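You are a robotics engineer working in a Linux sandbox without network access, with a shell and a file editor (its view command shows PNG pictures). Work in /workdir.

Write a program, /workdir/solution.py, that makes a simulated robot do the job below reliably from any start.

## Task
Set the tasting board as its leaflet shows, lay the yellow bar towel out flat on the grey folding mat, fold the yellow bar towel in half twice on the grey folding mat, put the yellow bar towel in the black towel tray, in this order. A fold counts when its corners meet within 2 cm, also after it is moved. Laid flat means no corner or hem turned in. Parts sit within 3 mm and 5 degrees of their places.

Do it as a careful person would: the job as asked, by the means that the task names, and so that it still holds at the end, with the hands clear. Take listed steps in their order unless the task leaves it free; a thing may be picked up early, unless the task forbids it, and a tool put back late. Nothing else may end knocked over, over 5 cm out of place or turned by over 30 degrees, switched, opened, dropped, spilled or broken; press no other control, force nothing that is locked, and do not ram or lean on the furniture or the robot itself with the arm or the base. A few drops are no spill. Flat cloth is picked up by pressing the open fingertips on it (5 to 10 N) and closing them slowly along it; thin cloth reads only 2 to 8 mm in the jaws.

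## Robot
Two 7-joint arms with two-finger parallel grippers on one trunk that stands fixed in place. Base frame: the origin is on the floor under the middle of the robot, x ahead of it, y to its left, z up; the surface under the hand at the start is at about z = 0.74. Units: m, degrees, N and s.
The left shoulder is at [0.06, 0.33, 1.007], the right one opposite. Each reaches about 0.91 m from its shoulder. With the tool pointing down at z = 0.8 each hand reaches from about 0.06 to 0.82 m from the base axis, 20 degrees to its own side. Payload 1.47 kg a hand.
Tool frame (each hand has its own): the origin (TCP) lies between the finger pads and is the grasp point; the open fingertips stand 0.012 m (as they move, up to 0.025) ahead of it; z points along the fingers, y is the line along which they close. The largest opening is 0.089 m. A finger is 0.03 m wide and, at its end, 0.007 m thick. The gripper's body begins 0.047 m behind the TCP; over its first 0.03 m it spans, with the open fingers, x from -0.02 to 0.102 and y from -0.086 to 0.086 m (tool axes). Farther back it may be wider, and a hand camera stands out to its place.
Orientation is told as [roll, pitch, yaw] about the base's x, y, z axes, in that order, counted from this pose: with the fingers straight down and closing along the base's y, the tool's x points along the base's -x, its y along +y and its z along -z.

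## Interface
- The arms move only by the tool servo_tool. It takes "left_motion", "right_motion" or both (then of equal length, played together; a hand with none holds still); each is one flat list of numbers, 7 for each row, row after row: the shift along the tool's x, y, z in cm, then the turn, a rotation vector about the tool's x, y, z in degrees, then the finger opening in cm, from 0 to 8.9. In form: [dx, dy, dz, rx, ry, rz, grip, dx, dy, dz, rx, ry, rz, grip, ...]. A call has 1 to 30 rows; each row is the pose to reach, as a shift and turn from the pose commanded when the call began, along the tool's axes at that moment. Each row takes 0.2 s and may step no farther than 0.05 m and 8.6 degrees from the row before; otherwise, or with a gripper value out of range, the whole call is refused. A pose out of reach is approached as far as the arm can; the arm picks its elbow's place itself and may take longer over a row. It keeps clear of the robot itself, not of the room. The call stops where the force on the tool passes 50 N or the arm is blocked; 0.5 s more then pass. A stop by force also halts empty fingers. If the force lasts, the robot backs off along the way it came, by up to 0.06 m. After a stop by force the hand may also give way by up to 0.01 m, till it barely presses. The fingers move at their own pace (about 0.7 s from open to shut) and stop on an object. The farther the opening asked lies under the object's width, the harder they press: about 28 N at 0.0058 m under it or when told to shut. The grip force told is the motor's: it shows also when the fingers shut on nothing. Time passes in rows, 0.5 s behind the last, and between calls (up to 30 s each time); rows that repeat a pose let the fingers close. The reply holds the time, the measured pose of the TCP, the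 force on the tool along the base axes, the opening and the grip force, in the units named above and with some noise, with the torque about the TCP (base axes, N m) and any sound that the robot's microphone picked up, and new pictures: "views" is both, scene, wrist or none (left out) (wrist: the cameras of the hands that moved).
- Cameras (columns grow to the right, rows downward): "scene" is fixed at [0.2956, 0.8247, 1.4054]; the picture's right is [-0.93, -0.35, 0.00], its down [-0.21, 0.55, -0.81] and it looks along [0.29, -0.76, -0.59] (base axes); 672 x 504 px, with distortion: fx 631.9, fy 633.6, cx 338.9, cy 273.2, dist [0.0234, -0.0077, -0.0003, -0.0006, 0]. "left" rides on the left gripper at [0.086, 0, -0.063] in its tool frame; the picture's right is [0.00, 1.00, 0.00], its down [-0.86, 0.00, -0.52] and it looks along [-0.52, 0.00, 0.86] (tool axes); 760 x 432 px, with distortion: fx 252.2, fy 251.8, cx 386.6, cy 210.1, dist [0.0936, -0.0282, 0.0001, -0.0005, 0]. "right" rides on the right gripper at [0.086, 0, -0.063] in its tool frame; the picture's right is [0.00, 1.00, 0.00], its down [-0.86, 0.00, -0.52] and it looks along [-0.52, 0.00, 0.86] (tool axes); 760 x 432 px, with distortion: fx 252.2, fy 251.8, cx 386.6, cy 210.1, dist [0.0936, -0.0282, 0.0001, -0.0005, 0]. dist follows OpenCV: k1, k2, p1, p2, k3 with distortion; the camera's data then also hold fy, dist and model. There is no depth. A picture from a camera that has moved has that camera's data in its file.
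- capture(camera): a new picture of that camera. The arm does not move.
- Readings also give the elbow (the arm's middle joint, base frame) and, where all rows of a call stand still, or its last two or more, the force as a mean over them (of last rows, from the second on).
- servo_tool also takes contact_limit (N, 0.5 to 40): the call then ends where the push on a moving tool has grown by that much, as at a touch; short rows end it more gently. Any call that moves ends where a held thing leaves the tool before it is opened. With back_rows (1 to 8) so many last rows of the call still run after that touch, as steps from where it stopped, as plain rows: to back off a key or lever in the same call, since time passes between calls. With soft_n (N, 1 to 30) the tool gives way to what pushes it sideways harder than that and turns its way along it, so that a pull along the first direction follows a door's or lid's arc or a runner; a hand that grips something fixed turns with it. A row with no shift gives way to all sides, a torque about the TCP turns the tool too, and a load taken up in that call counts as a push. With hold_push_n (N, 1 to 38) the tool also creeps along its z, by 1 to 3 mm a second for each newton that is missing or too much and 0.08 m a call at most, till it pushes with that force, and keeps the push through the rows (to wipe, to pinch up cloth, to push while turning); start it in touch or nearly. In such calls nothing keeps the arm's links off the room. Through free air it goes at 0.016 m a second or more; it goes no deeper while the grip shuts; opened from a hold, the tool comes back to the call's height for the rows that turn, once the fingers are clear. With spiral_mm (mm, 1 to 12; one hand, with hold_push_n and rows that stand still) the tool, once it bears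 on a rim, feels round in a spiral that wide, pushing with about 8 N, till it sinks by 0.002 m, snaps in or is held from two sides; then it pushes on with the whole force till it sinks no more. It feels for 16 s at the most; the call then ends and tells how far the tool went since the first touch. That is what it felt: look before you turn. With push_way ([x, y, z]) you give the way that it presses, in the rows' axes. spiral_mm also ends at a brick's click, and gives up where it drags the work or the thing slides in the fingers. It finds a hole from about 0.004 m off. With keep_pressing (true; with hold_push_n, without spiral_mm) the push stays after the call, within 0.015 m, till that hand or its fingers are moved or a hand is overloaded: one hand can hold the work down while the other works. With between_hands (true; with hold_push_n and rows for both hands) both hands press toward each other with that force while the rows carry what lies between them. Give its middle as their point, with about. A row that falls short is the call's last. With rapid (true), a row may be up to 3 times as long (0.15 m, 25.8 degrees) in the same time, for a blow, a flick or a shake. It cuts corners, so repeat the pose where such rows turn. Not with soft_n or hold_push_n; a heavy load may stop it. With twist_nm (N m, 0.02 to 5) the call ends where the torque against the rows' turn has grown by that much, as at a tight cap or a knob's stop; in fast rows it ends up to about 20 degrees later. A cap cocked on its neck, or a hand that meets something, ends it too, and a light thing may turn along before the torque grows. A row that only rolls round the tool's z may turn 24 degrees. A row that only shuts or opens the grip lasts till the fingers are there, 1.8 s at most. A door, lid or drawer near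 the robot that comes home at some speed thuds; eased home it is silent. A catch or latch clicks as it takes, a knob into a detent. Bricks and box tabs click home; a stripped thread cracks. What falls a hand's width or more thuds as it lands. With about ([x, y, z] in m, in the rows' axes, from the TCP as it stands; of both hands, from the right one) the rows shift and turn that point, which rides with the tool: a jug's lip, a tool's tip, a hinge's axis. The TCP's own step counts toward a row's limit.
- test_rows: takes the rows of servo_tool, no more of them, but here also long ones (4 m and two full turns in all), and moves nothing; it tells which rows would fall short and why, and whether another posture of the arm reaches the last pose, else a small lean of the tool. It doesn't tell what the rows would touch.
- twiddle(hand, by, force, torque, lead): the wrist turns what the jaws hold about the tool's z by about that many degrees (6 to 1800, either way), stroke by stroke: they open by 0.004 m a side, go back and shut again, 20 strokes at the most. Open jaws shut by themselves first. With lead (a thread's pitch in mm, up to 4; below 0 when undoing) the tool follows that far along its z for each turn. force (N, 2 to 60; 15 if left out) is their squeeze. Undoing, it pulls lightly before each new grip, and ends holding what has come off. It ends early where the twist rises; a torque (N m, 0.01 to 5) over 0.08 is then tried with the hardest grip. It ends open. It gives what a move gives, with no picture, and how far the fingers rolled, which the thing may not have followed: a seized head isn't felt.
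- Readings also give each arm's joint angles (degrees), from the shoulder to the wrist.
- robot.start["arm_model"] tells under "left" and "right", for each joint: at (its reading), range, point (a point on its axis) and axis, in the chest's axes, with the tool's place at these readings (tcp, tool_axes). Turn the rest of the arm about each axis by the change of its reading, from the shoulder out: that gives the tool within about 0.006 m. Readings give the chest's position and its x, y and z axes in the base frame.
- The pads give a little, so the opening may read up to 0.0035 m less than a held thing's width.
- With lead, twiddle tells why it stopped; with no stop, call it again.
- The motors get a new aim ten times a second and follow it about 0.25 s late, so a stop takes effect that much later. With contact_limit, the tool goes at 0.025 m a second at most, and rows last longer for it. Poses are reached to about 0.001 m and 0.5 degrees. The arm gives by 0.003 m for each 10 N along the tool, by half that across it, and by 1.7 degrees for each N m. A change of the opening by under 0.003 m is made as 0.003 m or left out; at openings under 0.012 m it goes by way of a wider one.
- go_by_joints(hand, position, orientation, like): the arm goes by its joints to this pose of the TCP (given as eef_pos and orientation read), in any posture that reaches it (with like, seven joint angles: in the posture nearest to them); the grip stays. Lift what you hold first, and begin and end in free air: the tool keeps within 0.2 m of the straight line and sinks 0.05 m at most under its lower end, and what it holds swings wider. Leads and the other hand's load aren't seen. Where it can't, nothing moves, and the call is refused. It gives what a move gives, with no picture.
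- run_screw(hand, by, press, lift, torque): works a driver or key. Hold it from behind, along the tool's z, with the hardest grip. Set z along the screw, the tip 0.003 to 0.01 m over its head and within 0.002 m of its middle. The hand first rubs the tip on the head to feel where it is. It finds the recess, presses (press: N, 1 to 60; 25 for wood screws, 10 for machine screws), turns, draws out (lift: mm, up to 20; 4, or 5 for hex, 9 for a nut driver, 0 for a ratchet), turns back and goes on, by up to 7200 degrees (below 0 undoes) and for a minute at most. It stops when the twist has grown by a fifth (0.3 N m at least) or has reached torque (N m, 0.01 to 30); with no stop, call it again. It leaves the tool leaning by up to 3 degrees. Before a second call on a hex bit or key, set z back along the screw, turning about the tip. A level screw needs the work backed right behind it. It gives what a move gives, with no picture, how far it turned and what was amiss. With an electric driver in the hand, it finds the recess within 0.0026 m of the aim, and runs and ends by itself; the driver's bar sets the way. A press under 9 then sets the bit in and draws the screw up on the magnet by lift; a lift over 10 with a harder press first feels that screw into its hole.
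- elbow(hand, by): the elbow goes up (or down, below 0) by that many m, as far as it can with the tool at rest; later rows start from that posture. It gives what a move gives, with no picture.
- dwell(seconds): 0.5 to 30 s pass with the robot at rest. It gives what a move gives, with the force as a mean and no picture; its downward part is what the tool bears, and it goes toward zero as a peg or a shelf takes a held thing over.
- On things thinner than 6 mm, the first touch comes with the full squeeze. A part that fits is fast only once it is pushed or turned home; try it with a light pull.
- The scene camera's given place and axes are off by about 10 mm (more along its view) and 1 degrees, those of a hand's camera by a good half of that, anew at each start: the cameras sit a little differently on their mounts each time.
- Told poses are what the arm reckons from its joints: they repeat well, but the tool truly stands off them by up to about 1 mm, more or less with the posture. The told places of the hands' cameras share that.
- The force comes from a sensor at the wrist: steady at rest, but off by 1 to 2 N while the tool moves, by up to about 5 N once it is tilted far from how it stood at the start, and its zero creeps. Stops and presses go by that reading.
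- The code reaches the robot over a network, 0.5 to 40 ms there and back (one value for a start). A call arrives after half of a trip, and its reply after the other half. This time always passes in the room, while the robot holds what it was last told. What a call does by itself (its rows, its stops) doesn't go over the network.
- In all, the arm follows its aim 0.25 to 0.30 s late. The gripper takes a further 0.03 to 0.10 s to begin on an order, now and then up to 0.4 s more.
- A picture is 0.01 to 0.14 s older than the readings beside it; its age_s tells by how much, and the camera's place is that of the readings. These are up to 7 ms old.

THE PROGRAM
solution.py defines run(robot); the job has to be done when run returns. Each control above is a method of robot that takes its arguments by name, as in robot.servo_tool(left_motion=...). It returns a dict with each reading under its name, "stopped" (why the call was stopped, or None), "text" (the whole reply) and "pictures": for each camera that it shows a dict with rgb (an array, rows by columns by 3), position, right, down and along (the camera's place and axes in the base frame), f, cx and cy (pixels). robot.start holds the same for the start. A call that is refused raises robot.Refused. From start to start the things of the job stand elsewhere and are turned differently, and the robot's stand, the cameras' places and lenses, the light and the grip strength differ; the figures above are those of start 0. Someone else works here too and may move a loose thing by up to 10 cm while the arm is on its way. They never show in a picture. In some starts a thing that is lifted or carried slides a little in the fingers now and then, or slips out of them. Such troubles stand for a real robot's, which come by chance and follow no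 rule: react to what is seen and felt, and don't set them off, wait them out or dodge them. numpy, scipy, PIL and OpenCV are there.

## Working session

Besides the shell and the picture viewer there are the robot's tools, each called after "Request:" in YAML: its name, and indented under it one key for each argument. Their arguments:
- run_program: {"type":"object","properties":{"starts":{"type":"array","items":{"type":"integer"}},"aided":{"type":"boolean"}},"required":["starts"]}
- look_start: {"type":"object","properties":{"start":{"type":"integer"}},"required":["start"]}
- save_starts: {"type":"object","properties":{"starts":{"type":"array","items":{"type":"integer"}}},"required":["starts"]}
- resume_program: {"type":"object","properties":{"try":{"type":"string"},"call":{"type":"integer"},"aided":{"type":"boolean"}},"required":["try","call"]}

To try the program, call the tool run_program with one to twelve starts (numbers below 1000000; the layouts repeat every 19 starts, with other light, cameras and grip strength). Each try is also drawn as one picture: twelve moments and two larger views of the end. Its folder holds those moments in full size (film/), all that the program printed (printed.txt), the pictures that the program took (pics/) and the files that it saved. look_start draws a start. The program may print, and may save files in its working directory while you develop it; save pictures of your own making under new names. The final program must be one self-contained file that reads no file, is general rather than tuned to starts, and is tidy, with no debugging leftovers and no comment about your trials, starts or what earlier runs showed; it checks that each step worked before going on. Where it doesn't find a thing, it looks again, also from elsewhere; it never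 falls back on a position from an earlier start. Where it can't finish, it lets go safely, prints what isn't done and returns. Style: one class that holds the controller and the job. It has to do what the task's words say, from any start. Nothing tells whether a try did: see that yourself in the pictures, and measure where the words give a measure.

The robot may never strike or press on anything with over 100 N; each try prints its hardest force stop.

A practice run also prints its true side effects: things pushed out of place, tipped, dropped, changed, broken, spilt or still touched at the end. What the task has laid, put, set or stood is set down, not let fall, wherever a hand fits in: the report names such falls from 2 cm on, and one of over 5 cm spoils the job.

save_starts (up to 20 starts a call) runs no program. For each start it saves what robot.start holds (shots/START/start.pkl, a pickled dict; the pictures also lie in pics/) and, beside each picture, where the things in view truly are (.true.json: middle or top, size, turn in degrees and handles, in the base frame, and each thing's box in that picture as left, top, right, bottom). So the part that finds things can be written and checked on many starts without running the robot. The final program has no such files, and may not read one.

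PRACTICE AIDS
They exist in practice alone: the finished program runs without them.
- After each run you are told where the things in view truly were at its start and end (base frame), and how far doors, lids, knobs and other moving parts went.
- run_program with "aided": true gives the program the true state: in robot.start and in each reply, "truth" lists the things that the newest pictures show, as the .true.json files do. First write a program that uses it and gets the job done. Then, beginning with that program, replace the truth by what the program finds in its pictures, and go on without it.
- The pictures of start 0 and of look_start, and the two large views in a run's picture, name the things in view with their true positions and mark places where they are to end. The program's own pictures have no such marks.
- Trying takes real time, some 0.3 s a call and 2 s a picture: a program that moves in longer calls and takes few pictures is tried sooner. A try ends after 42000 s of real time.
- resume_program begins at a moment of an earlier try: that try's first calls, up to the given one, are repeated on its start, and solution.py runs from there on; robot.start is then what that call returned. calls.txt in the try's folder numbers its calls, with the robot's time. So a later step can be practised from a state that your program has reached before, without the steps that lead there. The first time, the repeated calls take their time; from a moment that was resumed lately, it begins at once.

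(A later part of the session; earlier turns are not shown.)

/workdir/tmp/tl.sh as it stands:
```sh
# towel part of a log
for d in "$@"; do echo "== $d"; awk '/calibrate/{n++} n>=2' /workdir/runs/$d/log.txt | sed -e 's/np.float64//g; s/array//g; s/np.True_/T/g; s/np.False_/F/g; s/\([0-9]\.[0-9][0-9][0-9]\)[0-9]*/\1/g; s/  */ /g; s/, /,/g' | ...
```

Request:
run_program:
  starts: [304,308,310,313,300,314]
  aided: true

```text
start 304: the program ran to its end; ended at 398 s after 237 calls; force stops 0; side effects: none; picture: runs/041_start304/film.png
truly, at the start (base frame, m): tasting board middle [0.52, 0.165, 0.752], turned -94.0 degrees; orange tasting cup middle [0.397, 0.114, 0.766], turned 87.0 degrees; orange name sign middle [0.336, 0.132, 0.78], turned -95.0 degrees; green tasting cup middle [0.402, 0.278, 0.766], turned 32.0 degrees; green name sign middle [0.297, 0.345, 0.78], turned 101.0 degrees; purple tasting cup middle [0.405, 0.195, 0.766], turned 90.0 degrees; purple name sign middle [0.54, 0.342, 0.78], turned 102.0 degrees; cocoa shaker middle [0.329, 0.018, 0.769], turned 163.0 degrees; yellow bar towel middle [0.714, -0.174, 0.745], its own corners [[0.669, 0.013, 0.741], [0.736, -0.127, 0.743], [0.731, -0.258, 0.744], [0.666, -0.054, 0.742]], 44% lying open; grey folding mat top [0.47, -0.25, 0.74], turned 90.0 degrees; black towel tray inside top [0.72, 0.205, 0.744], turned 90.0 degrees; black towel tray middle [0.72, 0.205, 0.752], turned -90.0 degrees
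truly, at the end (base frame, m): tasting board middle [0.52, 0.165, 0.752], turned -94.0 degrees; orange tasting cup middle [0.509, 0.254, 0.778], turned 43.0 degrees; orange name sign middle [0.563, 0.25, 0.789], turned -94.0 degrees; green tasting cup middle [0.503, 0.188, 0.778], turned -18.0 degrees; green name sign middle [0.558, 0.184, 0.789], turned 86.0 degrees; purple tasting cup middle [0.499, 0.123, 0.778], turned 12.0 degrees; purple name sign middle [0.553, 0.119, 0.789], turned 86.0 degrees; cocoa shaker middle [0.539, 0.058, 0.781], turned 119.0 degrees; yellow bar towel middle [0.377, -0.259, 0.749], its own corners [[0.311, -0.053, 0.754], [0.491, -0.205, 0.748], [0.375, -0.363, 0.741], [0.4, -0.159, 0.741]], 30% lying open; grey folding mat top [0.47, -0.25, 0.74], turned 90.0 degrees; black towel tray inside top [0.72, 0.205, 0.744], turned 90.0 degrees; orange t-shirt middle [0.46, -0.655, 0.749], its own corners (two of the hem, then the upper outer ends) [[0.488, -0.639, 0.748], [0.566, -0.561, 0.755], [0.54, -0.879, 0.741], [0.561, -0.588, 0.748]], the middle of its top edge [0.584, -0.624, 0.742], 46% lying open; short post middle [0.575, 0.675, 0.779], turned 90.0 degrees
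Not done: the towel does not lie flat

start 308: the program ran to its end; ended at 360 s after 205 calls; force stops 0; side effects: none; picture: runs/041_start308/film.png
truly, at the start (base frame, m): tasting board middle [0.545, 0.254, 0.752], turned -91.0 degrees; orange tasting cup middle [0.428, 0.137, 0.766], turned 104.0 degrees; orange name sign middle [0.338, 0.277, 0.78], turned -70.0 degrees; green tasting cup middle [0.415, 0.376, 0.766], turned -69.0 degrees; green name sign middle [0.43, 0.064, 0.78], turned -18.0 degrees; purple tasting cup middle [0.448, 0.215, 0.766], turned 86.0 degrees; purple name sign middle [0.389, 0.292, 0.78], turned 67.0 degrees; cocoa shaker middle [0.351, 0.099, 0.769], turned -8.0 degrees; yellow bar towel middle [0.739, -0.107, 0.744], its own corners [[0.697, 0.081, 0.741], [0.76, -0.061, 0.743], [0.753, -0.193, 0.744], [0.694, 0.014, 0.742]], 44% lying open; grey folding mat top [0.47, -0.2, 0.74], turned 90.0 degrees; black towel tray inside top [0.72, 0.255, 0.744], turned 90.0 degrees; black towel tray middle [0.72, 0.255, 0.752], turned -90.0 degrees
truly, at the end (base frame, m): tasting board middle [0.545, 0.254, 0.752], turned -91.0 degrees; orange tasting cup middle [0.527, 0.342, 0.778], turned -107.0 degrees; orange name sign middle [0.583, 0.341, 0.789], turned 90.0 degrees; green tasting cup middle [0.527, 0.276, 0.778], turned -170.0 degrees; green name sign middle [0.582, 0.276, 0.789], turned -91.0 degrees; purple tasting cup middle [0.526, 0.211, 0.778], turned 15.0 degrees; purple name sign middle [0.581, 0.21, 0.789], turned -91.0 degrees; cocoa shaker middle [0.571, 0.148, 0.781], turned -58.0 degrees; yellow bar towel middle [0.391, -0.239, 0.747], its own corners [[0.342, -0.041, 0.757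], [0.521, -0.224, 0.749], [0.418, -0.303, 0.741], [0.383, -0.132, 0.741]], 33% lying open; grey folding mat top [0.47, -0.2, 0.74], turned 90.0 degrees; black towel tray inside top [0.72, 0.255, 0.744], turned 90.0 degrees; orange t-shirt middle [0.46, -0.605, 0.749], its own corners (two of the hem, then the upper outer ends) [[0.488, -0.59, 0.748], [0.566, -0.511, 0.755], [0.54, -0.83, 0.741], [0.561, -0.538, 0.748]], the middle of its top edge [0.584, -0.575, 0.742], 46% lying open
Not done: the towel does not lie flat

start 310: the program ran to its end; ended at 358 s after 215 calls; force stops 0; side effects: none; picture: runs/041_start310/film.png
truly, at the start (base frame, m): tasting board middle [0.515, 0.138, 0.752], turned -86.0 degrees; orange tasting cup middle [0.405, 0.16, 0.766], turned 90.0 degrees; orange name sign middle [0.317, 0.201, 0.78], turned 88.0 degrees; green tasting cup middle [0.399, 0.271, 0.766], turned 36.0 degrees; green name sign middle [0.315, 0.119, 0.78], turned -28.0 degrees; purple tasting cup middle [0.337, 0.366, 0.766], turned 32.0 degrees; purple name sign middle [0.382, 0.072, 0.78], turned 135.0 degrees; cocoa shaker middle [0.328, 0.055, 0.769], turned 174.0 degrees; yellow bar towel middle [0.711, -0.095, 0.744], its own corners [[0.67, 0.093, 0.741], [0.736, -0.049, 0.743], [0.727, -0.177, 0.743], [0.666, 0.026, 0.742]], 44% lying open; grey folding mat top [0.47, -0.2, 0.74], turned 90.0 degrees; black towel tray inside top [0.72, 0.255, 0.744], turned 90.0 degrees; black towel tray middle [0.72, 0.255, 0.752], turned -90.0 degrees
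truly, at the end (base frame, m): tasting board middle [0.515, 0.138, 0.752], turned -86.0 degrees; orange tasting cup middle [0.491, 0.225, 0.778], turned 34.0 degrees; orange name sign middle [0.546, 0.23, 0.789], turned 94.0 degrees; green tasting cup middle [0.495, 0.16, 0.778], turned -40.0 degrees; green name sign middle [0.55, 0.164, 0.789], turned -86.0 degrees; purple tasting cup middle [0.5, 0.094, 0.778], turned -64.0 degrees; purple name sign middle [0.555, 0.098, 0.789], turned 94.0 degrees; cocoa shaker middle [0.55, 0.034, 0.781], turned 138.0 degrees; yellow bar towel middle [0.502, -0.178, 0.741], its own corners [[0.294, -0.048, 0.741], [0.307, -0.308, 0.751], [0.699, -0.305, 0.743], [0.703, -0.035, 0.744]], 99% lying open; grey folding mat top [0.47, -0.2, 0.74], turned 90.0 degrees; black towel tray inside top [0.72, 0.255, 0.744], turned 90.0 degrees; orange t-shirt middle [0.46, -0.605, 0.749], its own corners (two of the hem, then the upper outer ends) [[0.488, -0.589, 0.748], [0.566, -0.511, 0.755], [0.54, -0.829, 0.741], [0.561, -0.538, 0.748]], the middle of its top edge [0.584, -0.574, 0.742], 46% lying open
Not done: the towel does not lie flat

start 313: the program ran to its end; ended at 614 s after 338 calls; force stops 0; side effects: none; picture: runs/041_start313/film.png
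truly, at the start (base frame, m): tasting board middle [0.518, 0.248, 0.752], turned -92.0 degrees; orange tasting cup middle [0.353, 0.201, 0.766], turned -138.0 degrees; orange name sign middle [0.346, 0.299, 0.78], turned -169.0 degrees; green tasting cup middle [0.313, 0.466, 0.766], turned -25.0 degrees; green name sign middle [0.413, 0.378, 0.78], turned 6.0 degrees; purple tasting cup middle [0.333, 0.362, 0.766], turned 90.0 degrees; purple name sign middle [0.432, 0.468, 0.78], turned -89.0 degrees; cocoa shaker middle [0.423, 0.198, 0.769], turned 157.0 degrees; yellow bar towel middle [0.701, -0.027, 0.744], its own corners [[0.671, 0.163, 0.741], [0.722, 0.019, 0.743], [0.711, -0.111, 0.744], [0.661, 0.096, 0.742]], 44% lying open; grey folding mat top [0.47, -0.1, 0.74], turned 90.0 degrees; black towel tray inside top [0.72, 0.355, 0.744], turned 90.0 degrees; black towel tray middle [0.72, 0.355, 0.752], turned -90.0 degrees; short post middle [0.575, 0.825, 0.779], turned 90.0 degrees; valve rod middle [0.65, 0.8, 0.781], turned -90.0 degrees
truly, at the end (base frame, m): tasting board middle [0.518, 0.248, 0.752], turned -92.0 degrees; orange tasting cup middle [0.502, 0.337, 0.778], turned -31.0 degrees; orange name sign middle [0.557, 0.335, 0.789], turned -92.0 degrees; green tasting cup middle [0.5, 0.271, 0.778], turned -139.0 degrees; green name sign middle [0.555, 0.269, 0.789], turned -92.0 degrees; purple tasting cup middle [0.497, 0.205, 0.778], turned -12.0 degrees; purple name sign middle [0.553, 0.204, 0.789], turned -92.0 degrees; cocoa shaker middle [0.542, 0.142, 0.781], turned 85.0 degrees; yellow bar towel middle [0.498, -0.175, 0.741], its own corners [[0.323, 0.004, 0.741], [0.287, -0.252, 0.756], [0.657, -0.343, 0.751], [0.728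, -0.087, 0.742]], 99% lying open; grey folding mat top [0.47, -0.1, 0.74], turned 90.0 degrees; black towel tray inside top [0.72, 0.355, 0.744], turned 90.0 degrees; orange t-shirt middle [0.46, -0.505, 0.749], its own corners (two of the hem, then the upper outer ends) [[0.488, -0.49, 0.748], [0.566, -0.411, 0.755], [0.54, -0.73, 0.741], [0.561, -0.438, 0.748]], the middle of its top edge [0.584, -0.475, 0.742], 46% lying open
Not done: the towel does not lie flat

start 300: the program ran to its end; ended at 685 s after 370 calls; force stops 0; side effects: none; picture: runs/041_start300/film.png
truly, at the start (base frame, m): tasting board middle [0.427, 0.113, 0.752], turned 83.0 degrees; orange tasting cup middle [0.428, 0.308, 0.766], turned -7.0 degrees; orange name sign middle [0.235, 0.349, 0.78], turned -15.0 degrees; green tasting cup middle [0.411, 0.382, 0.766], turned -86.0 degrees; green name sign middle [0.223, 0.194, 0.78], turned -130.0 degrees; purple tasting cup middle [0.265, 0.286, 0.766], turned 77.0 degrees; purple name sign middle [0.267, 0.117, 0.78], turned 54.0 degrees; cocoa shaker middle [0.35, 0.406, 0.769], turned -18.0 degrees; yellow bar towel middle [0.656, -0.05, 0.744], its own corners [[0.609, 0.137, 0.741], [0.68, 0.0, 0.743], [0.676, -0.131, 0.743], [0.607, 0.07, 0.742]], 44% lying open; grey folding mat top [0.37, -0.15, 0.74], turned 90.0 degrees; black towel tray inside top [0.62, 0.305, 0.744], turned 90.0 degrees; black towel tray middle [0.62, 0.305, 0.752], turned -90.0 degrees
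truly, at the end (base frame, m): tasting board middle [0.436, 0.154, 0.752], turned 79.0 degrees; orange tasting cup middle [0.437, 0.065, 0.778], turned -70.0 degrees; orange name sign middle [0.384, 0.075, 0.789], turned -101.0 degrees; green tasting cup middle [0.449, 0.129, 0.778], turned -169.0 degrees; green name sign middle [0.396, 0.14, 0.789], turned 79.0 degrees; purple tasting cup middle [0.462, 0.193, 0.778], turned -14.0 degrees; purple name sign middle [0.408, 0.204, 0.789], turned 79.0 degrees; cocoa shaker middle [0.428, 0.263, 0.781], turned -129.0 degrees; yellow bar towel middle [0.448, -0.156, 0.741], its own corners [[0.245, -0.01, 0.741], [0.248, -0.267, 0.757], [0.643, -0.295, 0.741], [0.655, -0.023, 0.742]], 100% lying open; grey folding mat top [0.37, -0.15, 0.74], turned 90.0 degrees; black towel tray inside top [0.62, 0.305, 0.744], turned 90.0 degrees; orange t-shirt middle [0.36, -0.555, 0.749], its own corners (two of the hem, then the upper outer ends) [[0.388, -0.54, 0.748], [0.466, -0.461, 0.755], [0.44, -0.78, 0.741], [0.461, -0.488, 0.748]], the middle of its top edge [0.484, -0.525, 0.742], 46% lying open
Not done: the towel does not lie flat

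start 314: the program ran to its end; ended at 567 s after 312 calls; force stops 0; side effects: none; picture: runs/041_start314/film.png
truly, at the start (base frame, m): tasting board middle [0.486, 0.294, 0.752], turned -89.0 degrees; orange tasting cup middle [0.341, 0.262, 0.766], turned 4.0 degrees; orange name sign middle [0.287, 0.499, 0.78], turned -151.0 degrees; green tasting cup middle [0.387, 0.455, 0.766], turned 87.0 degrees; green name sign middle [0.279, 0.342, 0.78], turned -30.0 degrees; purple tasting cup middle [0.381, 0.349, 0.766], turned 175.0 degrees; purple name sign middle [0.312, 0.405, 0.78], turned -96.0 degrees; cocoa shaker middle [0.355, 0.18, 0.769], turned -150.0 degrees; yellow bar towel middle [0.679, -0.006, 0.745], its own corners [[0.632, 0.18, 0.741], [0.7, 0.043, 0.743], [0.699, -0.085, 0.743], [0.629, 0.113, 0.742]], 43% lying open; grey folding mat top [0.42, -0.1, 0.74], turned 90.0 degrees; black towel tray inside top [0.67, 0.355, 0.744], turned 90.0 degrees; black towel tray middle [0.67, 0.355, 0.752], turned -90.0 degrees
truly, at the end (base frame, m): tasting board middle [0.486, 0.294, 0.752], turned -89.0 degrees; orange tasting cup middle [0.466, 0.381, 0.778], turned 105.0 degrees; orange name sign middle [0.521, 0.383, 0.789], turned -89.0 degrees; green tasting cup middle [0.468, 0.316, 0.778], turned -21.0 degrees; green name sign middle [0.522, 0.316, 0.789], turned -89.0 degrees; purple tasting cup middle [0.469, 0.25, 0.778], turned 64.0 degrees; purple name sign middle [0.524, 0.251, 0.789], turned 91.0 degrees; cocoa shaker middle [0.515, 0.189, 0.781], turned 151.0 degrees; yellow bar towel middle [0.453, -0.135, 0.741], its own corners [[0.243, 0.004, 0.746], [0.252, -0.258, 0.749], [0.649, -0.27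, 0.742], [0.609, -0.042, 0.741]], 99% lying open; grey folding mat top [0.42, -0.1, 0.74], turned 90.0 degrees; black towel tray inside top [0.67, 0.355, 0.744], turned 90.0 degrees; orange t-shirt middle [0.41, -0.505, 0.749], its own corners (two of the hem, then the upper outer ends) [[0.438, -0.489, 0.748], [0.516, -0.411, 0.755], [0.49, -0.729, 0.741], [0.511, -0.438, 0.748]], the middle of its top edge [0.534, -0.474, 0.742], 46% lying open
Not done: the towel does not lie flat
```

```bash
cd /workdir; W=230 N=60 sh tmp/tl.sh 041_start304 041_start308 041_start310
```

```text
== 041_start304
 t265 calibrate 0.879 [ -9.603 -9.728 -13.563 1.279 2.448 -12.775]
#173 look right [[669,13,741],[736,-127,743],[731,-258,744],[666,-54,742]] top 765 open 0.44 d 155 214 67 131 278 101
#175 look right [[669,13,741],[736,-127,743],[731,-258,744],[666,-54,742]] top 765 open 0.44 d 155 214 67 131 278 101
 t272 flat? blunt [-0.781 -0.781 0.42 42.393] misfit [ -59.821 -136.774 -2.48 -272.186 9.191]
 t272 corners [(([ 0.736,-0.124]),1.0),(([0.669,0.011]),0.85),(([ 0.641,-0.098]),0.45),(([ 0.844,-0.1 ]),0.4),(([ 0.733,-0.352]),0.34)]
 t272 mishap no pair
#178 look right [[669,13,741],[736,-127,743],[731,-258,744],[666,-54,742]] top 765 open 0.44 d 155 214 67 131 278 101
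#180 look right [[669,13,741],[736,-127,743],[731,-258,744],[666,-54,742]] top 765 open 0.44 d 155 214 67 131 278 101
 t281 flat? blunt [-0.781 -0.781 1.395 44.569] misfit [ -60.231 -136.533 -1.112 -272.701 9.618]
 t281 corners [(([ 0.736,-0.124]),1.0),(([0.669,0.011]),0.87),(([ 0.641,-0.098]),0.46),(([ 0.844,-0.1 ]),0.4),(([ 0.734,-0.352]),0.37)]
 t281 mishap no pair
#183 look right [[669,13,741],[736,-127,743],[731,-258,744],[666,-54,742]] top 765 open 0.44 d 155 214 67 131 278 101
#185 look right [[669,13,741],[736,-127,743],[731,-258,744],[666,-54,742]] top 765 open 0.44 d 155 214 67 131 278 101
 t290 flat? blunt [ 0.77 -0.158 0.77 119.244] misfit [ -60.397 -136.476 -109.318 -180.937 18.119]
 t290 corners [(([ 0.736,-0.124]),1.0),(([0.669,0.011]),0.93),(([ 0.641,-0.098]),0.5),(([ 0.844,-0.099]),0.42),(([ 0.735,-0.352]),0.34)]
 t290 mishap no pair
#188 look right [[669,13,741],[736,-127,743],[731,-258,744],[666,-54,742]] top 765 open 0.44 d 155 214 67 131 278 101
#190 look right [[669,13,741],[736,-127,743],[731,-258,744],[666,-54,742]] top 765 open 0.44 d 155 214 67 131 278 101
 t299 flat? blunt [-0.547 -0.782 1.397 44.805] misfit [ -60.337 -137.377 -0.01 -272.419 9.719]
 t299 corners [(([ 0.736,-0.124]),1.0),(([0.67 ,0.012]),0.96),(([ 0.642,-0.098]),0.5),(([ 0.844,-0.1 ]),0.43),(([ 0.735,-0.352]),0.36)]
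 t299 pair 0.315 long {'left': ((193.343),(45.0)),'right': ((-162.830),(-225.0))} [([0.67 ,0.012]),([ 0.735,-0.352])]
#193 look left [[669,13,741],[736,-127,743],[731,-258,744],[666,-54,742]] top 765 open 0.44 d 155 214 67 131 278 101
 t307 corner left [0.67 0.012] [([0.669,0.013])]
 t315 gather [1.6]
#201 look left [[672,11,741],[738,-127,743],[731,-258,744],[668,-53,742]] top 765 open 0.44 d 152 214 64 131 275 101
 t320 corner left [0.67 0.012] [([0.672,0.011])]
 t327 gather [2.8]
#208 look right [[683,-29,761],[738,-127,743],[731,-258,744],[670,-53,750]] top 774 open 0.42 d 113 213 29 131 234 100
 t333 corner right [ 0.735 -0.352] [([ 0.735,-0.352])]
 t340 gather [3.2]
 t350 taut 0.362 1.2
#221 look right [[355,-70,751],[508,-250,748],[367,-385,741],[427,-190,741]] top 786 open 0.31 d 236 204 140 195 315 101
#223 look right [[355,-70,751],[508,-250,748],[367,-385,741],[427,-190,741]] top 786 open 0.31 d 236 204 140 195 315 101
 t367 flat? blunt [15. -2.198 48.789 -2.006] misfit [-246.517 -57.407 -220.658 -34.384 49.618]
 t367 corners [(([ 0.507,-0.25 ]),1.0),(([ 0.427,-0.227]),0.93),(([ 0.433,-0.287]),0.65),(([ 0.352,-0.384]),0.5),(([ 0.395,-0.3 ]),0.35)]
 t367 pair 0.473 short {'left': ((98.261),(225.0)),'right': ((-238.192),(-225.0))} [([ 0.507,-0.25 ]),([ 0.352,-0.384])]
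#231 look right [[311,-53,754],[491,-205,748],[375,-363,741],[400,-159,741]] top 786 open 0.3 d 235 205 139 196 316 102
#233 look right [[311,-53,754],[491,-205,748],[375,-363,741],[400,-159,741]] top 786 open 0.3 d 235 205 139 196 316 102
 t391 flat? blunt [11.882 -2.824 45.882 -1.471] misfit [-252.68 -49.344 -228.765 -32.552 55.009]
 t391 corners [(([ 0.489,-0.205]),0.94),(([ 0.406,-0.196]),0.93),(([ 0.426,-0.255]),0.67),(([ 0.36 ,-0.363]),0.5),(([ 0.387,-0.274]),0.46)]
 t391 pair 0.451 short {'left': ((108.919),(225.0)),'right': ((-226.821),(-225.0))} [([ 0.489,-0.205]),([ 0.36 ,-0.363])]
#236 look right [[311,-53,754],[491,-205,748],[375,-363,741],[400,-159,741]] top 786 open 0.3 d 235 205 139 196 316 102
 t395 mishap the towel is not where it was
PRINT Not done: the towel does not lie flat
== 041_start308
 t261 calibrate 0.937 [-8.959 -7.711 -4.028 -8.88 -3.076 2.851]
#162 look right [[697,81,741],[760,-61,743],[753,-193,744],[694,14,742]] top 765 open 0.44 d 155 215 67 132 279 99
#164 look right [[697,81,741],[760,-61,743],[753,-193,744],[694,14,742]] top 765 open 0.44 d 155 215 67 132 279 99
 t268 flat? blunt [ 0.197 0.197 0.405 43.151] misfit [ -59.492 -136.432 2.318 -273.915 10.669]
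 t268 corners [(([ 0.762,-0.06 ]),1.0),(([0.699,0.077]),0.84),(([ 0.758,-0.288]),0.44),(([ 0.667,-0.033]),0.39),(([ 0.872,-0.036]),0.36)]
 t268 pair 0.75 short {'left': ((192.826),(225.0)),'right': ((-238.373),(-225.0))} [([0.699,0.077]),([ 0.762,-0.06 ])]
#172 look right [[640,59,741],[703,-84,743],[698,-215,744],[636,-9,742]] top 765 open 0.44 d 156 215 68 131 280 100
 t284 flat? blunt [-0.781 -0.781 0.416 42.391] misfit [ -58.399 -138.659 1.53 -273.65 9.789]
 t284 corners [(([ 0.704,-0.082]),1.0),(([0.64 ,0.057]),0.94),(([ 0.707,-0.305]),0.45),(([ 0.654,-0.175]),0.41),(([ 0.628,-0.196]),0.38)]
 t284 pair 0.383 long {'left': ((193.008),(45.0)),'right': ((-157.951),(-225.0))} [([0.64 ,0.057]),([ 0.707,-0.305])]
#175 look left [[640,59,741],[703,-84,743],[698,-215,744],[636,-9,742]] top 765 open 0.44 d 156 215 68 131 280 100
 t292 corner left [0.64 0.057] [([0.641,0.057])]
 t299 gather [1.9]
#182 look right [[647,22,760],[705,-84,743],[698,-215,744],[640,-7,749]] top 770 open 0.43 d 122 215 31 131 242 100
 t305 corner right [ 0.707 -0.305] [([ 0.706,-0.307])]
 t312 gather [3.5]
 t320 taut 0.356 0.75
#193 look right [[342,-41,757],[521,-224,749],[418,-303,741],[383,-132,741]] top 779 open 0.33 d 256 174 101 130 273 166
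 t334 flat? blunt [ 5.979 2.054 -1.927 -4.038] misfit [-258.198 -141.278 -84.457 -81.3 -7.484]
 t334 corners []
 t334 mishap no pair
#196 look right [[342,-41,757],[521,-224,749],[418,-303,741],[383,-132,741]] top 779 open 0.33 d 256 174 101 130 273 166
#198 look right [[342,-41,757],[521,-224,749],[418,-303,741],[383,-132,741]] top 779 open 0.33 d 256 174 101 130 273 166
 t343 flat? blunt [-5.763 61.505 79.196 -5.692] misfit [-232.519 -119.311 -154.909 -44.848 7.894]
 t343 corners []
 t343 mishap no pair
#201 look right [[342,-41,757],[521,-224,749],[418,-303,741],[383,-132,741]] top 779 open 0.33 d 256 174 101 130 273 166
 t350 flat? blunt [ 6.997 2.053 -1.928 -4.038] misfit [-258.817 -140.15 -84.457 -81.022 -8.404]
 t350 corners []
 t350 mishap no pair
#204 look right [[342,-41,757],[521,-224,749],[418,-303,741],[383,-132,741]] top 779 open 0.33 d 256 174 101 130 273 166
 t356 flat? blunt [ 6.016 3.072 -2.927 -4.038] misfit [-256.634 -142.962 -85.724 -82.488 -7.536]
 t356 corners []
 t356 mishap no pair
PRINT Not done: the towel does not lie flat
== 041_start310
 t261 calibrate 0.831 [ 0.267 1.638 1.402 0.452 0.085 -4.942]
#170 look right [[670,93,741],[736,-49,743],[727,-177,743],[666,26,742]] top 766 open 0.44 d 156 211 67 128 275 102
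#172 look right [[670,93,741],[736,-49,743],[727,-177,743],[666,26,742]] top 766 open 0.44 d 156 211 67 128 275 102
 t268 flat? blunt [ -0.17 -0.17 1.704 121.32 ] misfit [ -59.055 -137.189 -118.223 -172.296 19.197]
 t268 corners [(([ 0.737,-0.047]),1.0),(([0.671,0.091]),0.9),(([ 0.642,-0.018]),0.5),(([ 0.688,-0.142]),0.36),(([ 0.844,-0.024]),0.36)]
 t268 pair 0.808 short {'left': ((192.546),(225.0)),'right': ((-239.222),(-225.0))} [([0.671,0.091]),([ 0.737,-0.047])]
#180 look right [[631,77,741],[695,-66,743],[688,-194,743],[626,10,742]] top 765 open 0.44 d 156 213 67 128 276 102
 t283 flat? blunt [ 0.197 -1.966 1.176 43.151] misfit [ -61.054 -139.183 -0.589 -273.477 7.519]
 t283 corners [(([ 0.697,-0.064]),1.0),(([0.632,0.075]),0.96),(([ 0.61 ,-0.138]),0.58),(([ 0.782,-0.047]),0.34),(([ 0.568,-0.033]),0.31)]
 t283 pair 0.856 short {'left': ((191.509),(225.0)),'right': ((-239.255),(-225.0))} [([0.632,0.075]),([ 0.697,-0.064])]
#183 look left [[631,77,741],[695,-66,743],[688,-194,743],[626,10,742]] top 765 open 0.44 d 156 213 67 128 276 102
 t290 corner left [0.632 0.075] [([0.633,0.075])]
 t298 gather [2.0]
#190 look right [[634,47,755],[698,-65,743],[688,-193,743],[632,11,755]] top 766 open 0.43 d 129 211 36 128 246 101
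 t304 corner right [ 0.697 -0.064] [([ 0.697,-0.062])]
 t312 gather [2.7]
 t323 taut 0.25 2.3
#205 look right [[294,-48,741],[307,-308,751],[699,-305,743],[703,-35,744]] top 751 open 0.99 d 260 270 409 392 479 481
 t336 flat? blunt [ 2.017 -1.515 4.142 19.698] misfit [ 136.644 -141.252 125.058 -269.605 -12.963]
 t336 corners [(([ 0.703,-0.035]),1.0),(([ 0.627,-0.268]),0.88),(([ 0.502,-0.116]),0.57),(([ 0.56 ,-0.121]),0.5),(([ 0.696,-0.304]),0.34)]
 t336 mishap no pair
#208 look right [[294,-48,741],[307,-308,751],[699,-305,743],[703,-35,744]] top 751 open 0.99 d 260 270 409 392 479 481
 t342 flat? blunt [ 1.314 -1.515 4.142 -1.515] misfit [ 134.77 -141.252 140.32 -284.272 -18.582]
 t342 corners [(([ 0.703,-0.035]),1.0),(([ 0.632,-0.269]),0.72),(([ 0.567,-0.122]),0.53),(([ 0.492,-0.116]),0.51)]
 t342 mishap no pair
#211 look right [[294,-48,741],[307,-308,751],[699,-305,743],[703,-35,744]] top 751 open 0.99 d 260 270 409 392 479 481
 t349 flat? blunt [ 2.017 -1.515 4.142 26.785] misfit [ 131.919 -142.105 129.578 -251.697 -24.328]
 t349 corners [(([ 0.702,-0.036]),1.0),(([ 0.628,-0.15 ]),0.37),(([ 0.639,-0.189]),0.36),(([ 0.603,-0.042]),0.28)]
 t349 mishap no pair
#214 look right [[294,-48,741],[307,-308,751],[699,-305,743],[703,-35,744]] top 751 open 0.99 d 260 270 409 392 479 481
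 t355 flat? blunt [ 1.314 -1.515 5.556 20.409] misfit [ 132.759 -141.252 123.087 -290.417 -43.202]
 t355 corners [(([ 0.703,-0.035]),1.0),(([ 0.634,-0.149]),0.33),(([ 0.704,-0.286]),0.23),(([ 0.609,-0.041]),0.22)]
 t355 mishap no pair
PRINT Not done: the towel does not lie flat
```

```bash
cd /workdir; W=230 N=70 sh tmp/tl.sh 041_start313 041_start300 041_start314
```

```text
== 041_start313
 t340 calibrate 0.773 [ 3. 3.109 5.253 4.629 -1.235 -7.834]
#207 look right [[671,163,741],[722,19,743],[711,-111,744],[661,96,742]] top 766 open 0.44 d 152 212 67 130 276 98
 t344 flat? blunt [ 0.748 1.388 0.437 119.34 ] misfit [ -64.876 -139.201 -89.625 -201.243 17.804]
 t344 corners [(([0.723,0.022]),1.0),(([0.67,0.16]),0.89),(([0.809,0.032]),0.65),(([ 0.673,-0.072]),0.32),(([0.603,0.053]),0.29)]
 t344 pair 0.796 short {'left': ((188.856),(225.0)),'right': ((-240.259),(-225.0))} [([0.67,0.16]),([0.723,0.022])]
#215 look right [[619,135,741],[670,-11,743],[660,-139,744],[609,67,742]] top 765 open 0.44 d 154 212 68 128 277 99
 t360 flat? blunt [ -1.46 -2.407 1.702 116.811] misfit [ -62.137 -138.602 -95.367 -192.482 17.143]
 t360 corners [(([ 0.671,-0.008]),1.0),(([0.62 ,0.133]),0.94),(([0.765,0.007]),0.43),(([ 0.665,-0.232]),0.4),(([ 0.622,-0.1 ]),0.29)]
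 t360 pair 0.846 short {'left': ((189.723),(225.0)),'right': ((-240.665),(-225.0))} [([0.62 ,0.133]),([ 0.671,-0.008])]
#218 look left [[619,135,741],[670,-11,743],[660,-139,744],[609,67,742]] top 765 open 0.44 d 154 212 68 128 277 99
 t368 corner left [0.62 0.133] [([0.621,0.133])]
 t375 gather [2.0]
#225 look right [[621,104,757],[672,-9,743],[660,-138,744],[615,69,756]] top 767 open 0.43 d 124 212 35 129 245 97
 t382 corner right [ 0.671 -0.008] [([ 0.674,-0.007])]
 t389 gather [3.2]
 t399 taut 0.244 1.15
#239 look right [[297,-3,741],[312,-254,758],[699,-265,742],[707,4,742]] top 758 open 0.98 d 252 269 410 387 479 472
#241 look right [[297,-3,741],[312,-254,758],[699,-265,742],[707,4,742]] top 758 open 0.98 d 252 269 410 387 479 472
 t415 flat? blunt [ 4.14 -0.822 2.726 15.452] misfit [ 134. -145.321 114.438 -150.122 16.145]
 t415 corners [(([ 0.302,-0. ]),0.92),(([0.706,0.002]),1.0),(([ 0.697,-0.263]),0.95),(([ 0.313,-0.26 ]),0.69)]
 t415 pair 0.799 short {'left': ((311.943),(225.0)),'right': ((-317.701),(-225.0))} [([0.706,0.002]),([ 0.697,-0.263])]
#244 look right [[297,-3,741],[312,-254,758],[699,-265,742],[707,4,742]] top 758 open 0.98 d 252 269 410 387 479 472
 t422 corner right [ 0.697 -0.263] [([ 0.697,-0.267])]
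 t429 gather [1.5]
#252 look right [[297,-3,741],[312,-254,758],[694,-262,747],[707,3,743]] top 758 open 0.98 d 252 265 410 382 474 471
 t434 corner right [ 0.697 -0.263] [([ 0.693,-0.263])]
 t441 gather [2.0]
#258 !! ['left hand out of reach,approached as far as the arm can: row 18 (row 18: the arm is stretched; short by 0.027 m and 4.0 degrees)']
#261 !! ['left hand out of reach,approached as far as the arm can: row 10 (row 10: the arm is stretched; short by 0.029 m and 1.0 degrees)']
 t454 mishap a hand does not reach the towel
#267 look right [[303,2,741],[306,-251,758],[670,-292,750],[716,-30,742]] top 758 open 0.97 d 253 266 414 366 470 466
#269 look right [[303,2,741],[306,-251,758],[670,-292,750],[716,-30,742]] top 758 open 0.97 d 253 266 414 366 470 466
 t470 flat? blunt [ 1.399 -0.784 2.806 15.757] misfit [ 139.987 -144.793 92.104 -147.458 12.581]
 t470 corners [(([ 0.714,-0.03 ]),1.0),(([0.305,0.003]),1.0),(([ 0.672,-0.292]),1.0),(([ 0.377,-0.222]),0.65),(([ 0.301,-0.245]),0.3)]
 t470 pair 0.838 short {'left': ((308.656),(225.0)),'right': ((-322.273),(-225.0))} [([ 0.714,-0.03 ]),([ 0.672,-0.292])]
#272 look right [[303,2,741],[306,-251,758],[670,-292,750],[716,-30,742]] top 758 open 0.97 d 253 266 414 366 470 466
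 t477 corner right [ 0.672 -0.292] [([ 0.67 ,-0.294])]
 t484 gather [1.5]
#280 look right [[303,2,741],[306,-251,758],[671,-296,743],[717,-29,742]] top 758 open 0.97 d 253 270 415 368 473 467
 t489 corner right [ 0.672 -0.292] [([ 0.67 ,-0.296])]
 t497 gather [2.4]
#286 !! ['left hand out of reach,approached as far as the arm can: row 18 (row 18: the arm is stretched; short by 0.021 m and 3.0 degrees)']
#289 !! ['left hand out of reach,approached as far as the arm can: row 9 (row 9: the arm is stretched; short by 0.017 m and 1.0 degrees)']
 t510 mishap a hand does not reach the towel
#295 look right [[352,1,741],[293,-244,758],[650,-367,749],[748,-120,742]] top 758 open 0.99 d 252 265 414 377 473 471
#297 look right [[352,1,741],[293,-244,758],[650,-367,749],[748,-120,742]] top 758 open 0.99 d 252 265 414 377 473 471
 t526 flat? blunt [ 4.311 -1.056 3.416 12.361] misfit [ 138.424 -145.048 111.2 -155.74 17.217]
 t526 corners [(([0.355,0.001]),0.91),(([ 0.745,-0.12 ]),1.0),(([ 0.65 ,-0.367]),0.93),(([ 0.289,-0.245]),0.75)]
 t526 pair 0.676 short {'left': ((210.946),(225.0)),'right': ((-238.283),(-225.0))} [([0.355,0.001]),([ 0.289,-0.245])]
#300 look right [[352,1,741],[293,-244,758],[650,-367,749],[748,-120,742]] top 758 open 0.99 d 252 265 414 377 473 471
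 t530 corner right [ 0.289 -0.245] [([ 0.299,-0.263])]
 t538 gather [3.6]
#307 look left [[349,-1,741],[321,-230,785],[651,-368,748],[745,-118,742]] top 785 open 0.96 d 234 267 412 359 475 440
 t544 corner left [0.355 0.001] [([ 0.351,-0.001])]
 t551 gather [2.0]
 t561 taut 0.238 1.25
#320 look right [[294,8,741],[290,-248,759],[674,-292,747],[702,-24,742]] top 759 open 0.99 d 256 269 409 386 484 469
#322 look right [[294,8,741],[290,-248,759],[674,-292,747],[702,-24,742]] top 759 open 0.99 d 256 269 409 386 484 469
 t578 flat? blunt [ 4.213 -2.19 2.805 7.801] misfit [ 133.607 -141.397 119.026 -153.133 17.111]
 t578 corners [(([0.298,0.008]),0.92),(([ 0.7 ,-0.024]),1.0),(([ 0.674,-0.292]),0.94),(([ 0.287,-0.249]),0.84)]
 t578 pair 0.794 short {'left': ((308.871),(225.0)),'right': ((-320.253),(-225.0))} [([ 0.7 ,-0.024]),([ 0.674,-0.292])]
#325 look right [[294,8,741],[290,-248,759],[674,-292,747],[702,-24,742]] top 759 open 0.99 d 256 269 409 386 484 469
 t584 corner right [ 0.674 -0.292] [([ 0.673,-0.293])]
 t591 gather [2.8]
#331 !! ['left hand out of reach,approached as far as the arm can: row 18 (row 18: the arm is stretched; short by 0.035 m and 6.0 degrees)']
#334 !! ['left hand out of reach,approached as far as the arm can: row 10 (row 10: the arm is stretched; short by 0.037 m and 1.0 degrees)']
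 t604 mishap a hand does not reach the towel
PRINT Not done: the towel does not lie flat
== 041_start300
 t385 calibrate 0.772 [ 2.775 -5.212 -7.821 1.163 7.958 -0.006]
#236 look right [[609,137,741],[680,0,743],[676,-131,743],[607,70,742]] top 765 open 0.44 d 154 212 67 131 276 101
#238 look right [[609,137,741],[680,0,743],[676,-131,743],[607,70,742]] top 765 open 0.44 d 154 212 67 131 276 101
 t392 flat? blunt [-0.541 -1.511 -0.541 41.66 ] misfit [ -58.935 -135.384 -0.157 -275.246 8.808]
 t392 corners [(([0.68,0. ]),1.0),(([0.609,0.133]),0.88),(([0.581,0.022]),0.44),(([ 0.635,-0.099]),0.43),(([0.785,0.025]),0.42)]
 t392 pair 0.784 short {'left': ((193.892),(225.0)),'right': ((-235.697),(-225.0))} [([0.609,0.133]),([0.68,0. ])]
#241 look left [[609,137,741],[680,0,743],[676,-131,743],[607,70,742]] top 765 open 0.44 d 154 212 67 131 276 101
 t401 corner left [0.609 0.133] [([0.61 ,0.135])]
 t408 gather [2.5]
#248 look right [[613,106,757],[681,0,743],[676,-131,743],[609,70,746]] top 768 open 0.43 d 126 211 37 131 245 100
 t415 corner right [0.68 0. ] [([0.68 ,0.002])]
 t422 gather [2.8]
 t433 taut 0.244 1.5
#259 !! ["right hand out of reach,approached as far as the arm can: row 5 (row 5: the arm would meet the robot's body; short by 0.006 m and 0.0 degrees)"]
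#262 look right [[251,-7,741],[261,-263,755],[654,-274,742],[661,-5,742]] top 755 open 0.99 d 256 269 410 393 483 476
 t447 flat? blunt [ 4.138 -0.794 1.311 15.482] misfit [ 134.937 -143.241 115.276 -141.907 13.975]
 t447 corners [(([ 0.253,-0.005]),0.92),(([ 0.658,-0.008]),1.0),(([ 0.651,-0.275]),0.97),(([ 0.265,-0.273]),0.69)]
 t447 pair 0.631 short {'left': ((229.179),(225.0)),'right': ((-220.895),(-225.0))} [([ 0.253,-0.005]),([ 0.265,-0.273])]
#265 look left [[251,-7,741],[261,-263,755],[654,-274,742],[661,-5,742]] top 755 open 0.99 d 256 269 410 393 483 476
 t454 corner left [ 0.253 -0.005] [([ 0.251,-0.007])]
 t462 gather [2.5]
#272 look right [[276,-33,768],[255,-256,756],[647,-271,742],[654,0,742]] top 772 open 0.97 d 224 271 380 392 441 474
 t466 corner right [ 0.265 -0.273] [([ 0.265,-0.271])]
 t474 gather [3.1]
 t485 taut 0.244 1.05
#286 look right [[235,-4,754],[241,-260,760],[624,-303,742],[647,-33,742]] top 760 open 0.98 d 256 270 413 385 490 465
 t500 flat? blunt [-0.781 -2.19 2.804 -0.142] misfit [ 144.168 -142.352 119.901 -148.178 12.451]
 t500 corners [(([0.232,0. ]),1.0),(([ 0.645,-0.035]),1.0),(([ 0.622,-0.302]),0.94),(([ 0.234,-0.262]),1.0)]
 t500 pair 1.0 short {'left': ((228.025),(225.0)),'right': ((-221.464),(-225.0))} [([0.232,0. ]),([ 0.234,-0.262])]
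#289 look left [[235,-4,754],[241,-260,760],[624,-303,742],[647,-33,742]] top 760 open 0.98 d 256 270 413 385 490 465
 t507 corner left [0.232 0. ] [([ 0.231,-0.007])]
 t514 gather [2.5]
#296 look right [[259,-30,763],[230,-251,761],[612,-297,742],[635,-27,742]] top 778 open 0.97 d 222 270 376 385 443 463
 t519 corner right [ 0.234 -0.262] [([ 0.223,-0.245])]
 t526 gather [3.1]
 t535 taut 0.226 0.7
#308 look right [[256,-13,741],[255,-263,763],[639,-318,742],[662,-48,742]] top 763 open 0.99 d 250 270 407 388 489 460
 t549 flat? blunt [ 1.398 -1.416 1.398 15.611] misfit [ 133.634 -140.995 119.142 -154.517 17.977]
 t549 corners [(([ 0.258,-0.012]),0.97),(([ 0.66,-0.05]),1.0),(([ 0.634,-0.318]),0.97),(([ 0.248,-0.267]),0.69)]
 t549 pair 0.667 short {'left': ((224.598),(225.0)),'right': ((-224.373),(-225.0))} [([ 0.258,-0.012]),([ 0.248,-0.267])]
#311 look right [[256,-13,741],[255,-263,763],[639,-318,742],[662,-48,742]] top 763 open 0.99 d 250 270 407 388 489 460
 t553 corner right [ 0.248 -0.267] [([ 0.257,-0.266])]
 t560 gather [2.8]
#318 look left [[251,-18,741],[281,-240,791],[639,-318,742],[661,-48,742]] top 791 open 0.96 d 229 270 411 369 490 428
 t566 corner left [ 0.258 -0.012] [([ 0.25 ,-0.018])]
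 t574 gather [2.5]
 t581 taut 0.226 1.7
#329 look right [[254,-11,743],[240,-270,749],[632,-306,742],[654,-36,742]] top 755 open 0.99 d 259 270 400 393 479 475
 t595 flat? blunt [ 4.211 -2.19 2.802 -1.545] misfit [ 129.094 -141.747 122.18 -146.269 14.927]
 t595 corners [(([ 0.253,-0.01 ]),0.92),(([ 0.651,-0.037]),1.0),(([ 0.629,-0.305]),0.94),(([ 0.238,-0.273]),1.0)]
 t595 pair 0.913 short {'left': ((222.163),(225.0)),'right': ((-227.506),(-225.0))} [([ 0.253,-0.01 ]),([ 0.238,-0.273])]
#332 look right [[254,-11,743],[240,-270,749],[632,-306,742],[654,-36,742]] top 755 open 0.99 d 259 270 400 393 479 475
 t599 corner right [ 0.238 -0.273] [([ 0.237,-0.269])]
 t607 gather [2.8]
#339 look left [[247,-14,743],[266,-247,789],[632,-306,742],[651,-36,742]] top 789 open 0.98 d 238 270 404 373 483 441
 t612 corner left [ 0.253 -0.01 ] [([ 0.244,-0.019])]
 t620 gather [2.8]
 t628 taut 0.226 0.9
#350 look right [[259,-8,743],[246,-268,748],[643,-301,741],[656,-29,742]] top 756 open 0.99 d 260 272 397 398 483 474
 t641 flat? blunt [ 0.63 -0.781 2.041 1.291] misfit [ 127.215 -140.75 126.021 -145.215 13.413]
 t641 corners [(([ 0.257,-0.006]),0.99),(([ 0.653,-0.031]),1.0),(([ 0.64,-0.3 ]),0.96),(([ 0.245,-0.271]),0.97)]
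 t641 pair 0.959 short {'left': ((222.985),(225.0)),'right': ((-226.690),(-225.0))} [([ 0.257,-0.006]),([ 0.245,-0.271])]
#353 look right [[259,-8,743],[246,-268,748],[643,-301,741],[656,-29,742]] top 756 open 0.99 d 260 272 397 398 483 474
 t646 corner right [ 0.245 -0.271] [([ 0.244,-0.266])]
 t653 gather [2.5]
#360 look left [[257,-9,742],[275,-246,790],[643,-301,741],[656,-29,742]] top 790 open 0.98 d 242 272 399 375 484 441
 t659 corner left [ 0.257 -0.006] [([ 0.255,-0.012])]
 t666 gather [2.8]
 t675 taut 0.232 0.95
PRINT Not done: the towel does not lie flat
== 041_start314
 t286 calibrate 0.727 [ 1.38 -3.259 -0.464 -2.075 -3.256 1.344]
#178 look right [[632,180,741],[700,43,743],[699,-85,743],[629,113,742]] top 765 open 0.43 d 152 210 67 128 273 99
#180 look right [[632,180,741],[700,43,743],[699,-85,743],[629,113,742]] top 765 open 0.43 d 152 210 67 128 273 99
 t293 flat? blunt [-0.782 0.191 0.424 40.447] misfit [ -59.65 -135.341 4.638 -275.552 8.55 ]
 t293 corners [(([0.7 ,0.045]),1.0),(([0.632,0.177]),0.83),(([0.603,0.064]),0.46),(([ 0.659,-0.054]),0.42),(([0.809,0.07 ]),0.36)]
 t293 pair 0.738 short {'left': ((194.310),(225.0)),'right': ((-234.704),(-225.0))} [([0.632,0.177]),([0.7 ,0.045])]
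#188 look right [[589,155,741],[656,17,743],[657,-110,743],[585,88,742]] top 765 open 0.44 d 153 210 67 127 273 100
 t308 flat? blunt [-1.754 -1.507 2.369 33.416] misfit [ -59.886 -138.007 -9.905 -263.352 9.127]
 t308 corners [(([0.657,0.018]),1.0),(([0.588,0.153]),0.82),(([ 0.615,-0.079]),0.4),(([0.559,0.038]),0.37),(([0.765,0.047]),0.35)]
 t308 pair 0.73 short {'left': ((194.460),(225.0)),'right': ((-235.189),(-225.0))} [([0.588,0.153]),([0.657,0.018])]
#191 look left [[589,155,741],[656,17,743],[657,-110,743],[585,88,742]] top 765 open 0.44 d 153 210 67 127 273 100
 t316 corner left [0.588 0.153] [([0.589,0.153])]
 t323 gather [2.0]
#198 look right [[593,125,758],[659,19,743],[657,-109,743],[592,88,758]] top 769 open 0.43 d 125 207 37 128 243 97
 t330 corner right [0.657 0.018] [([0.657,0.023])]
 t337 gather [2.4]
 t348 taut 0.244 1.5
#209 !! ["right hand out of reach,approached as far as the arm can: row 5 (row 5: the arm would meet the robot's body; short by 0.004 m and 0.0 degrees)"]
#212 look right [[247,0,741],[257,-259,750],[651,-262,742],[606,-37,741]] top 750 open 0.98 d 259 229 360 394 481 413
#214 look right [[247,0,741],[257,-259,750],[651,-262,742],[606,-37,741]] top 750 open 0.98 d 259 229 360 394 481 413
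 t363 flat? blunt [ 3.446 34.553 2.032 6.967] misfit [ 102.811 -154.356 122.56 -141.184 25.234]
 t363 corners [(([0.25 ,0.002]),0.93),(([ 0.623,-0.008]),0.31),(([ 0.648,-0.262]),0.96),(([ 0.255,-0.267]),0.86)]
 t363 pair 0.8 short {'left': ((227.446),(225.0)),'right': ((-223.637),(-225.0))} [([0.25 ,0.002]),([ 0.255,-0.267])]
#217 look left [[247,0,741],[257,-259,750],[651,-262,742],[606,-37,741]] top 750 open 0.98 d 259 229 360 394 481 413
 t370 corner left [0.25 0.002] [([0.247,0.001])]
 t378 gather [2.4]
#224 look right [[272,-26,762],[252,-255,750],[649,-261,742],[603,-35,741]] top 775 open 0.96 d 230 230 331 397 444 414
 t382 corner right [ 0.255 -0.267] [([ 0.25 ,-0.262])]
 t389 gather [2.7]
 t401 taut 0.244 0.95
#235 !! ["right hand out of reach,approached as far as the arm can: row 5 (row 5: the arm would meet the robot's body; short by 0.005 m and 0.0 degrees)"]
#238 look right [[248,-6,741],[248,-258,747],[645,-273,742],[607,-45,741]] top 752 open 0.99 d 252 231 361 397 478 417
#240 look right [[248,-6,741],[248,-258,747],[645,-273,742],[607,-45,741]] top 752 open 0.99 d 252 231 361 397 478 417
 t416 flat? blunt [ 4.865 33.863 2.039 10.518] misfit [ 98.977 -152. 124.747 -153.193 30.711]
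 t416 corners [(([ 0.248,-0.258]),1.0),(([ 0.251,-0.004]),1.0),(([ 0.643,-0.271]),1.0),(([ 0.646,-0.043]),0.64),(([ 0.613,-0.004]),0.37)]
 t416 pair 0.999 short {'left': ((234.353),(225.0)),'right': ((-226.481),(-225.0))} [([ 0.251,-0.004]),([ 0.248,-0.258])]
#243 look right [[248,-6,741],[248,-258,747],[645,-273,742],[607,-45,741]] top 752 open 0.99 d 252 231 361 397 478 417
 t421 corner right [ 0.248 -0.258] [([ 0.247,-0.257])]
 t428 gather [2.7]
#250 look left [[244,-6,741],[275,-234,769],[645,-272,742],[606,-46,741]] top 776 open 0.97 d 231 229 364 372 481 381
 t434 corner left [ 0.251 -0.004] [([ 0.245,-0.007])]
 t441 gather [2.4]
 t451 taut 0.238 1.25
#260 !! ["right hand out of reach,approached as far as the arm can: row 5 (row 5: the arm would meet the robot's body; short by 0.003 m and 0.0 degrees)"]
#263 look right [[244,1,745],[257,-263,748],[655,-259,742],[605,-33,741]] top 752 open 0.98 d 264 231 362 398 486 417
#265 look right [[244,1,745],[257,-263,748],[655,-259,742],[605,-33,741]] top 752 open 0.98 d 264 231 362 398 486 417
 t467 flat? blunt [ 1.313 33.838 1.313 8.384] misfit [ 111.554 -157.374 126.696 -145.026 27.426]
 t467 corners [(([ 0.256,-0.264]),1.0),(([0.243,0.001]),1.0),(([ 0.653,-0.259]),1.0),(([ 0.643,-0.027]),0.62),(([0.61 ,0.008]),0.3)]
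 t467 pair 0.997 short {'left': ((229.235),(225.0)),'right': ((-223.895),(-225.0))} [([0.243,0.001]),([ 0.256,-0.264])]
#268 look left [[244,1,745],[257,-263,748],[655,-259,742],[605,-33,741]] top 752 open 0.98 d 264 231 362 398 486 417
 t474 corner left [0.243 0.001] [([ 0.243,-0.001])]
 t482 gather [2.4]
#275 look right [[271,-25,763],[250,-254,748],[648,-256,742],[601,-31,741]] top 775 open 0.97 d 230 229 330 398 442 415
 t486 corner right [ 0.256 -0.264] [([ 0.248,-0.253])]
 t493 gather [2.7]
 t505 taut 0.244 1.8
#286 !! ["right hand out of reach,approached as far as the arm can: row 5 (row 5: the arm would meet the robot's body; short by 0.005 m and 0.0 degrees)"]
#289 look right [[248,0,750],[250,-257,749],[649,-269,742],[608,-42,741]] top 752 open 0.98 d 257 230 362 399 482 417
#291 look right [[248,0,750],[250,-257,749],[649,-269,742],[608,-42,741]] top 752 open 0.98 d 257 230 362 399 482 417
 t520 flat? blunt [ 4.182 32.497 2.038 4.865] misfit [ 111.672 -159.049 126.638 -149.47 28.436]
 t520 corners [(([ 0.249,-0.259]),1.0),(([0.247,0.001]),1.0),(([ 0.646,-0.268]),1.0),(([ 0.647,-0.038]),0.62),(([ 0.615,-0.002]),0.25)]
 t520 pair 0.999 short {'left': ((236.296),(225.0)),'right': ((-226.783),(-225.0))} [([0.247,0.001]),([ 0.249,-0.259])]
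#294 look left [[248,0,750],[250,-257,749],[649,-269,742],[608,-42,741]] top 752 open 0.98 d 257 230 362 399 482 417
 t528 corner left [0.247 0.001] [([ 0.247,-0.004])]
 t536 gather [2.0]
#301 look right [[274,-30,781],[248,-252,750],[647,-268,742],[607,-41,741]] top 781 open 0.97 d 225 230 335 399 444 416
 t540 corner right [ 0.249 -0.259] [([ 0.247,-0.251])]
 t548 gather [2.7]
 t558 taut 0.238 1.45
#311 !! ["right hand out of reach,approached as far as the arm can: row 5 (row 5: the arm would meet the robot's body; short by 0.006 m and 0.0 degrees)"]
```

```bash
cd /workdir; cat tmp/pics.py; python tmp/pics.py tmp/o.png 3 0.85 - 041_start314:180,188,198,214,240,265 041_start310:205,208 041_start300:262
```

```text
import sys,glob,pickle,cv2,numpy as np
# pics.py out cols scale crop|- dir:idx,idx ...
out,cols,sc,crop=sys.argv[1],int(sys.argv[2]),float(sys.argv[3]),sys.argv[4]; ims=[]
for a in sys.argv[5:]:
    d,ix=a.split(':')
    for i in ix.split(','):
        n,kw,o=pickle.load(open(glob.glob('/workdir/runs/%s/rec/%04d*'%(d,int(i)))[0],'rb')); im=o['pictures'][kw['camera']]['rgb'][:,:,::-1]
        if crop!='-': c=list(map(int,crop.split(','))); im=im[c[1]:c[3],c[0]:c[2]]
        im=cv2.resize(im,None,fx=sc,fy=sc,interpolation=cv2.INTER_CUBIC if sc>1 else cv2.INTER_AREA); cv2.putText(im,d.split('t')[-1]+' #'+i,(4,16),0,.5,(0,0,255),1); ims.append(im)
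H=max(i.shape[0] for i in ims);W=max(i.shape[1] for i in ims); o=np.zeros(((len(ims)+cols-1)//cols*H,cols*W,3),np.uint8)
for k,i in enumerate(ims): o[k//cols*H:k//cols*H+i.shape[0],k%cols*W:k%cols*W+i.shape[1]]=i
cv2.imwrite(out,o)
```

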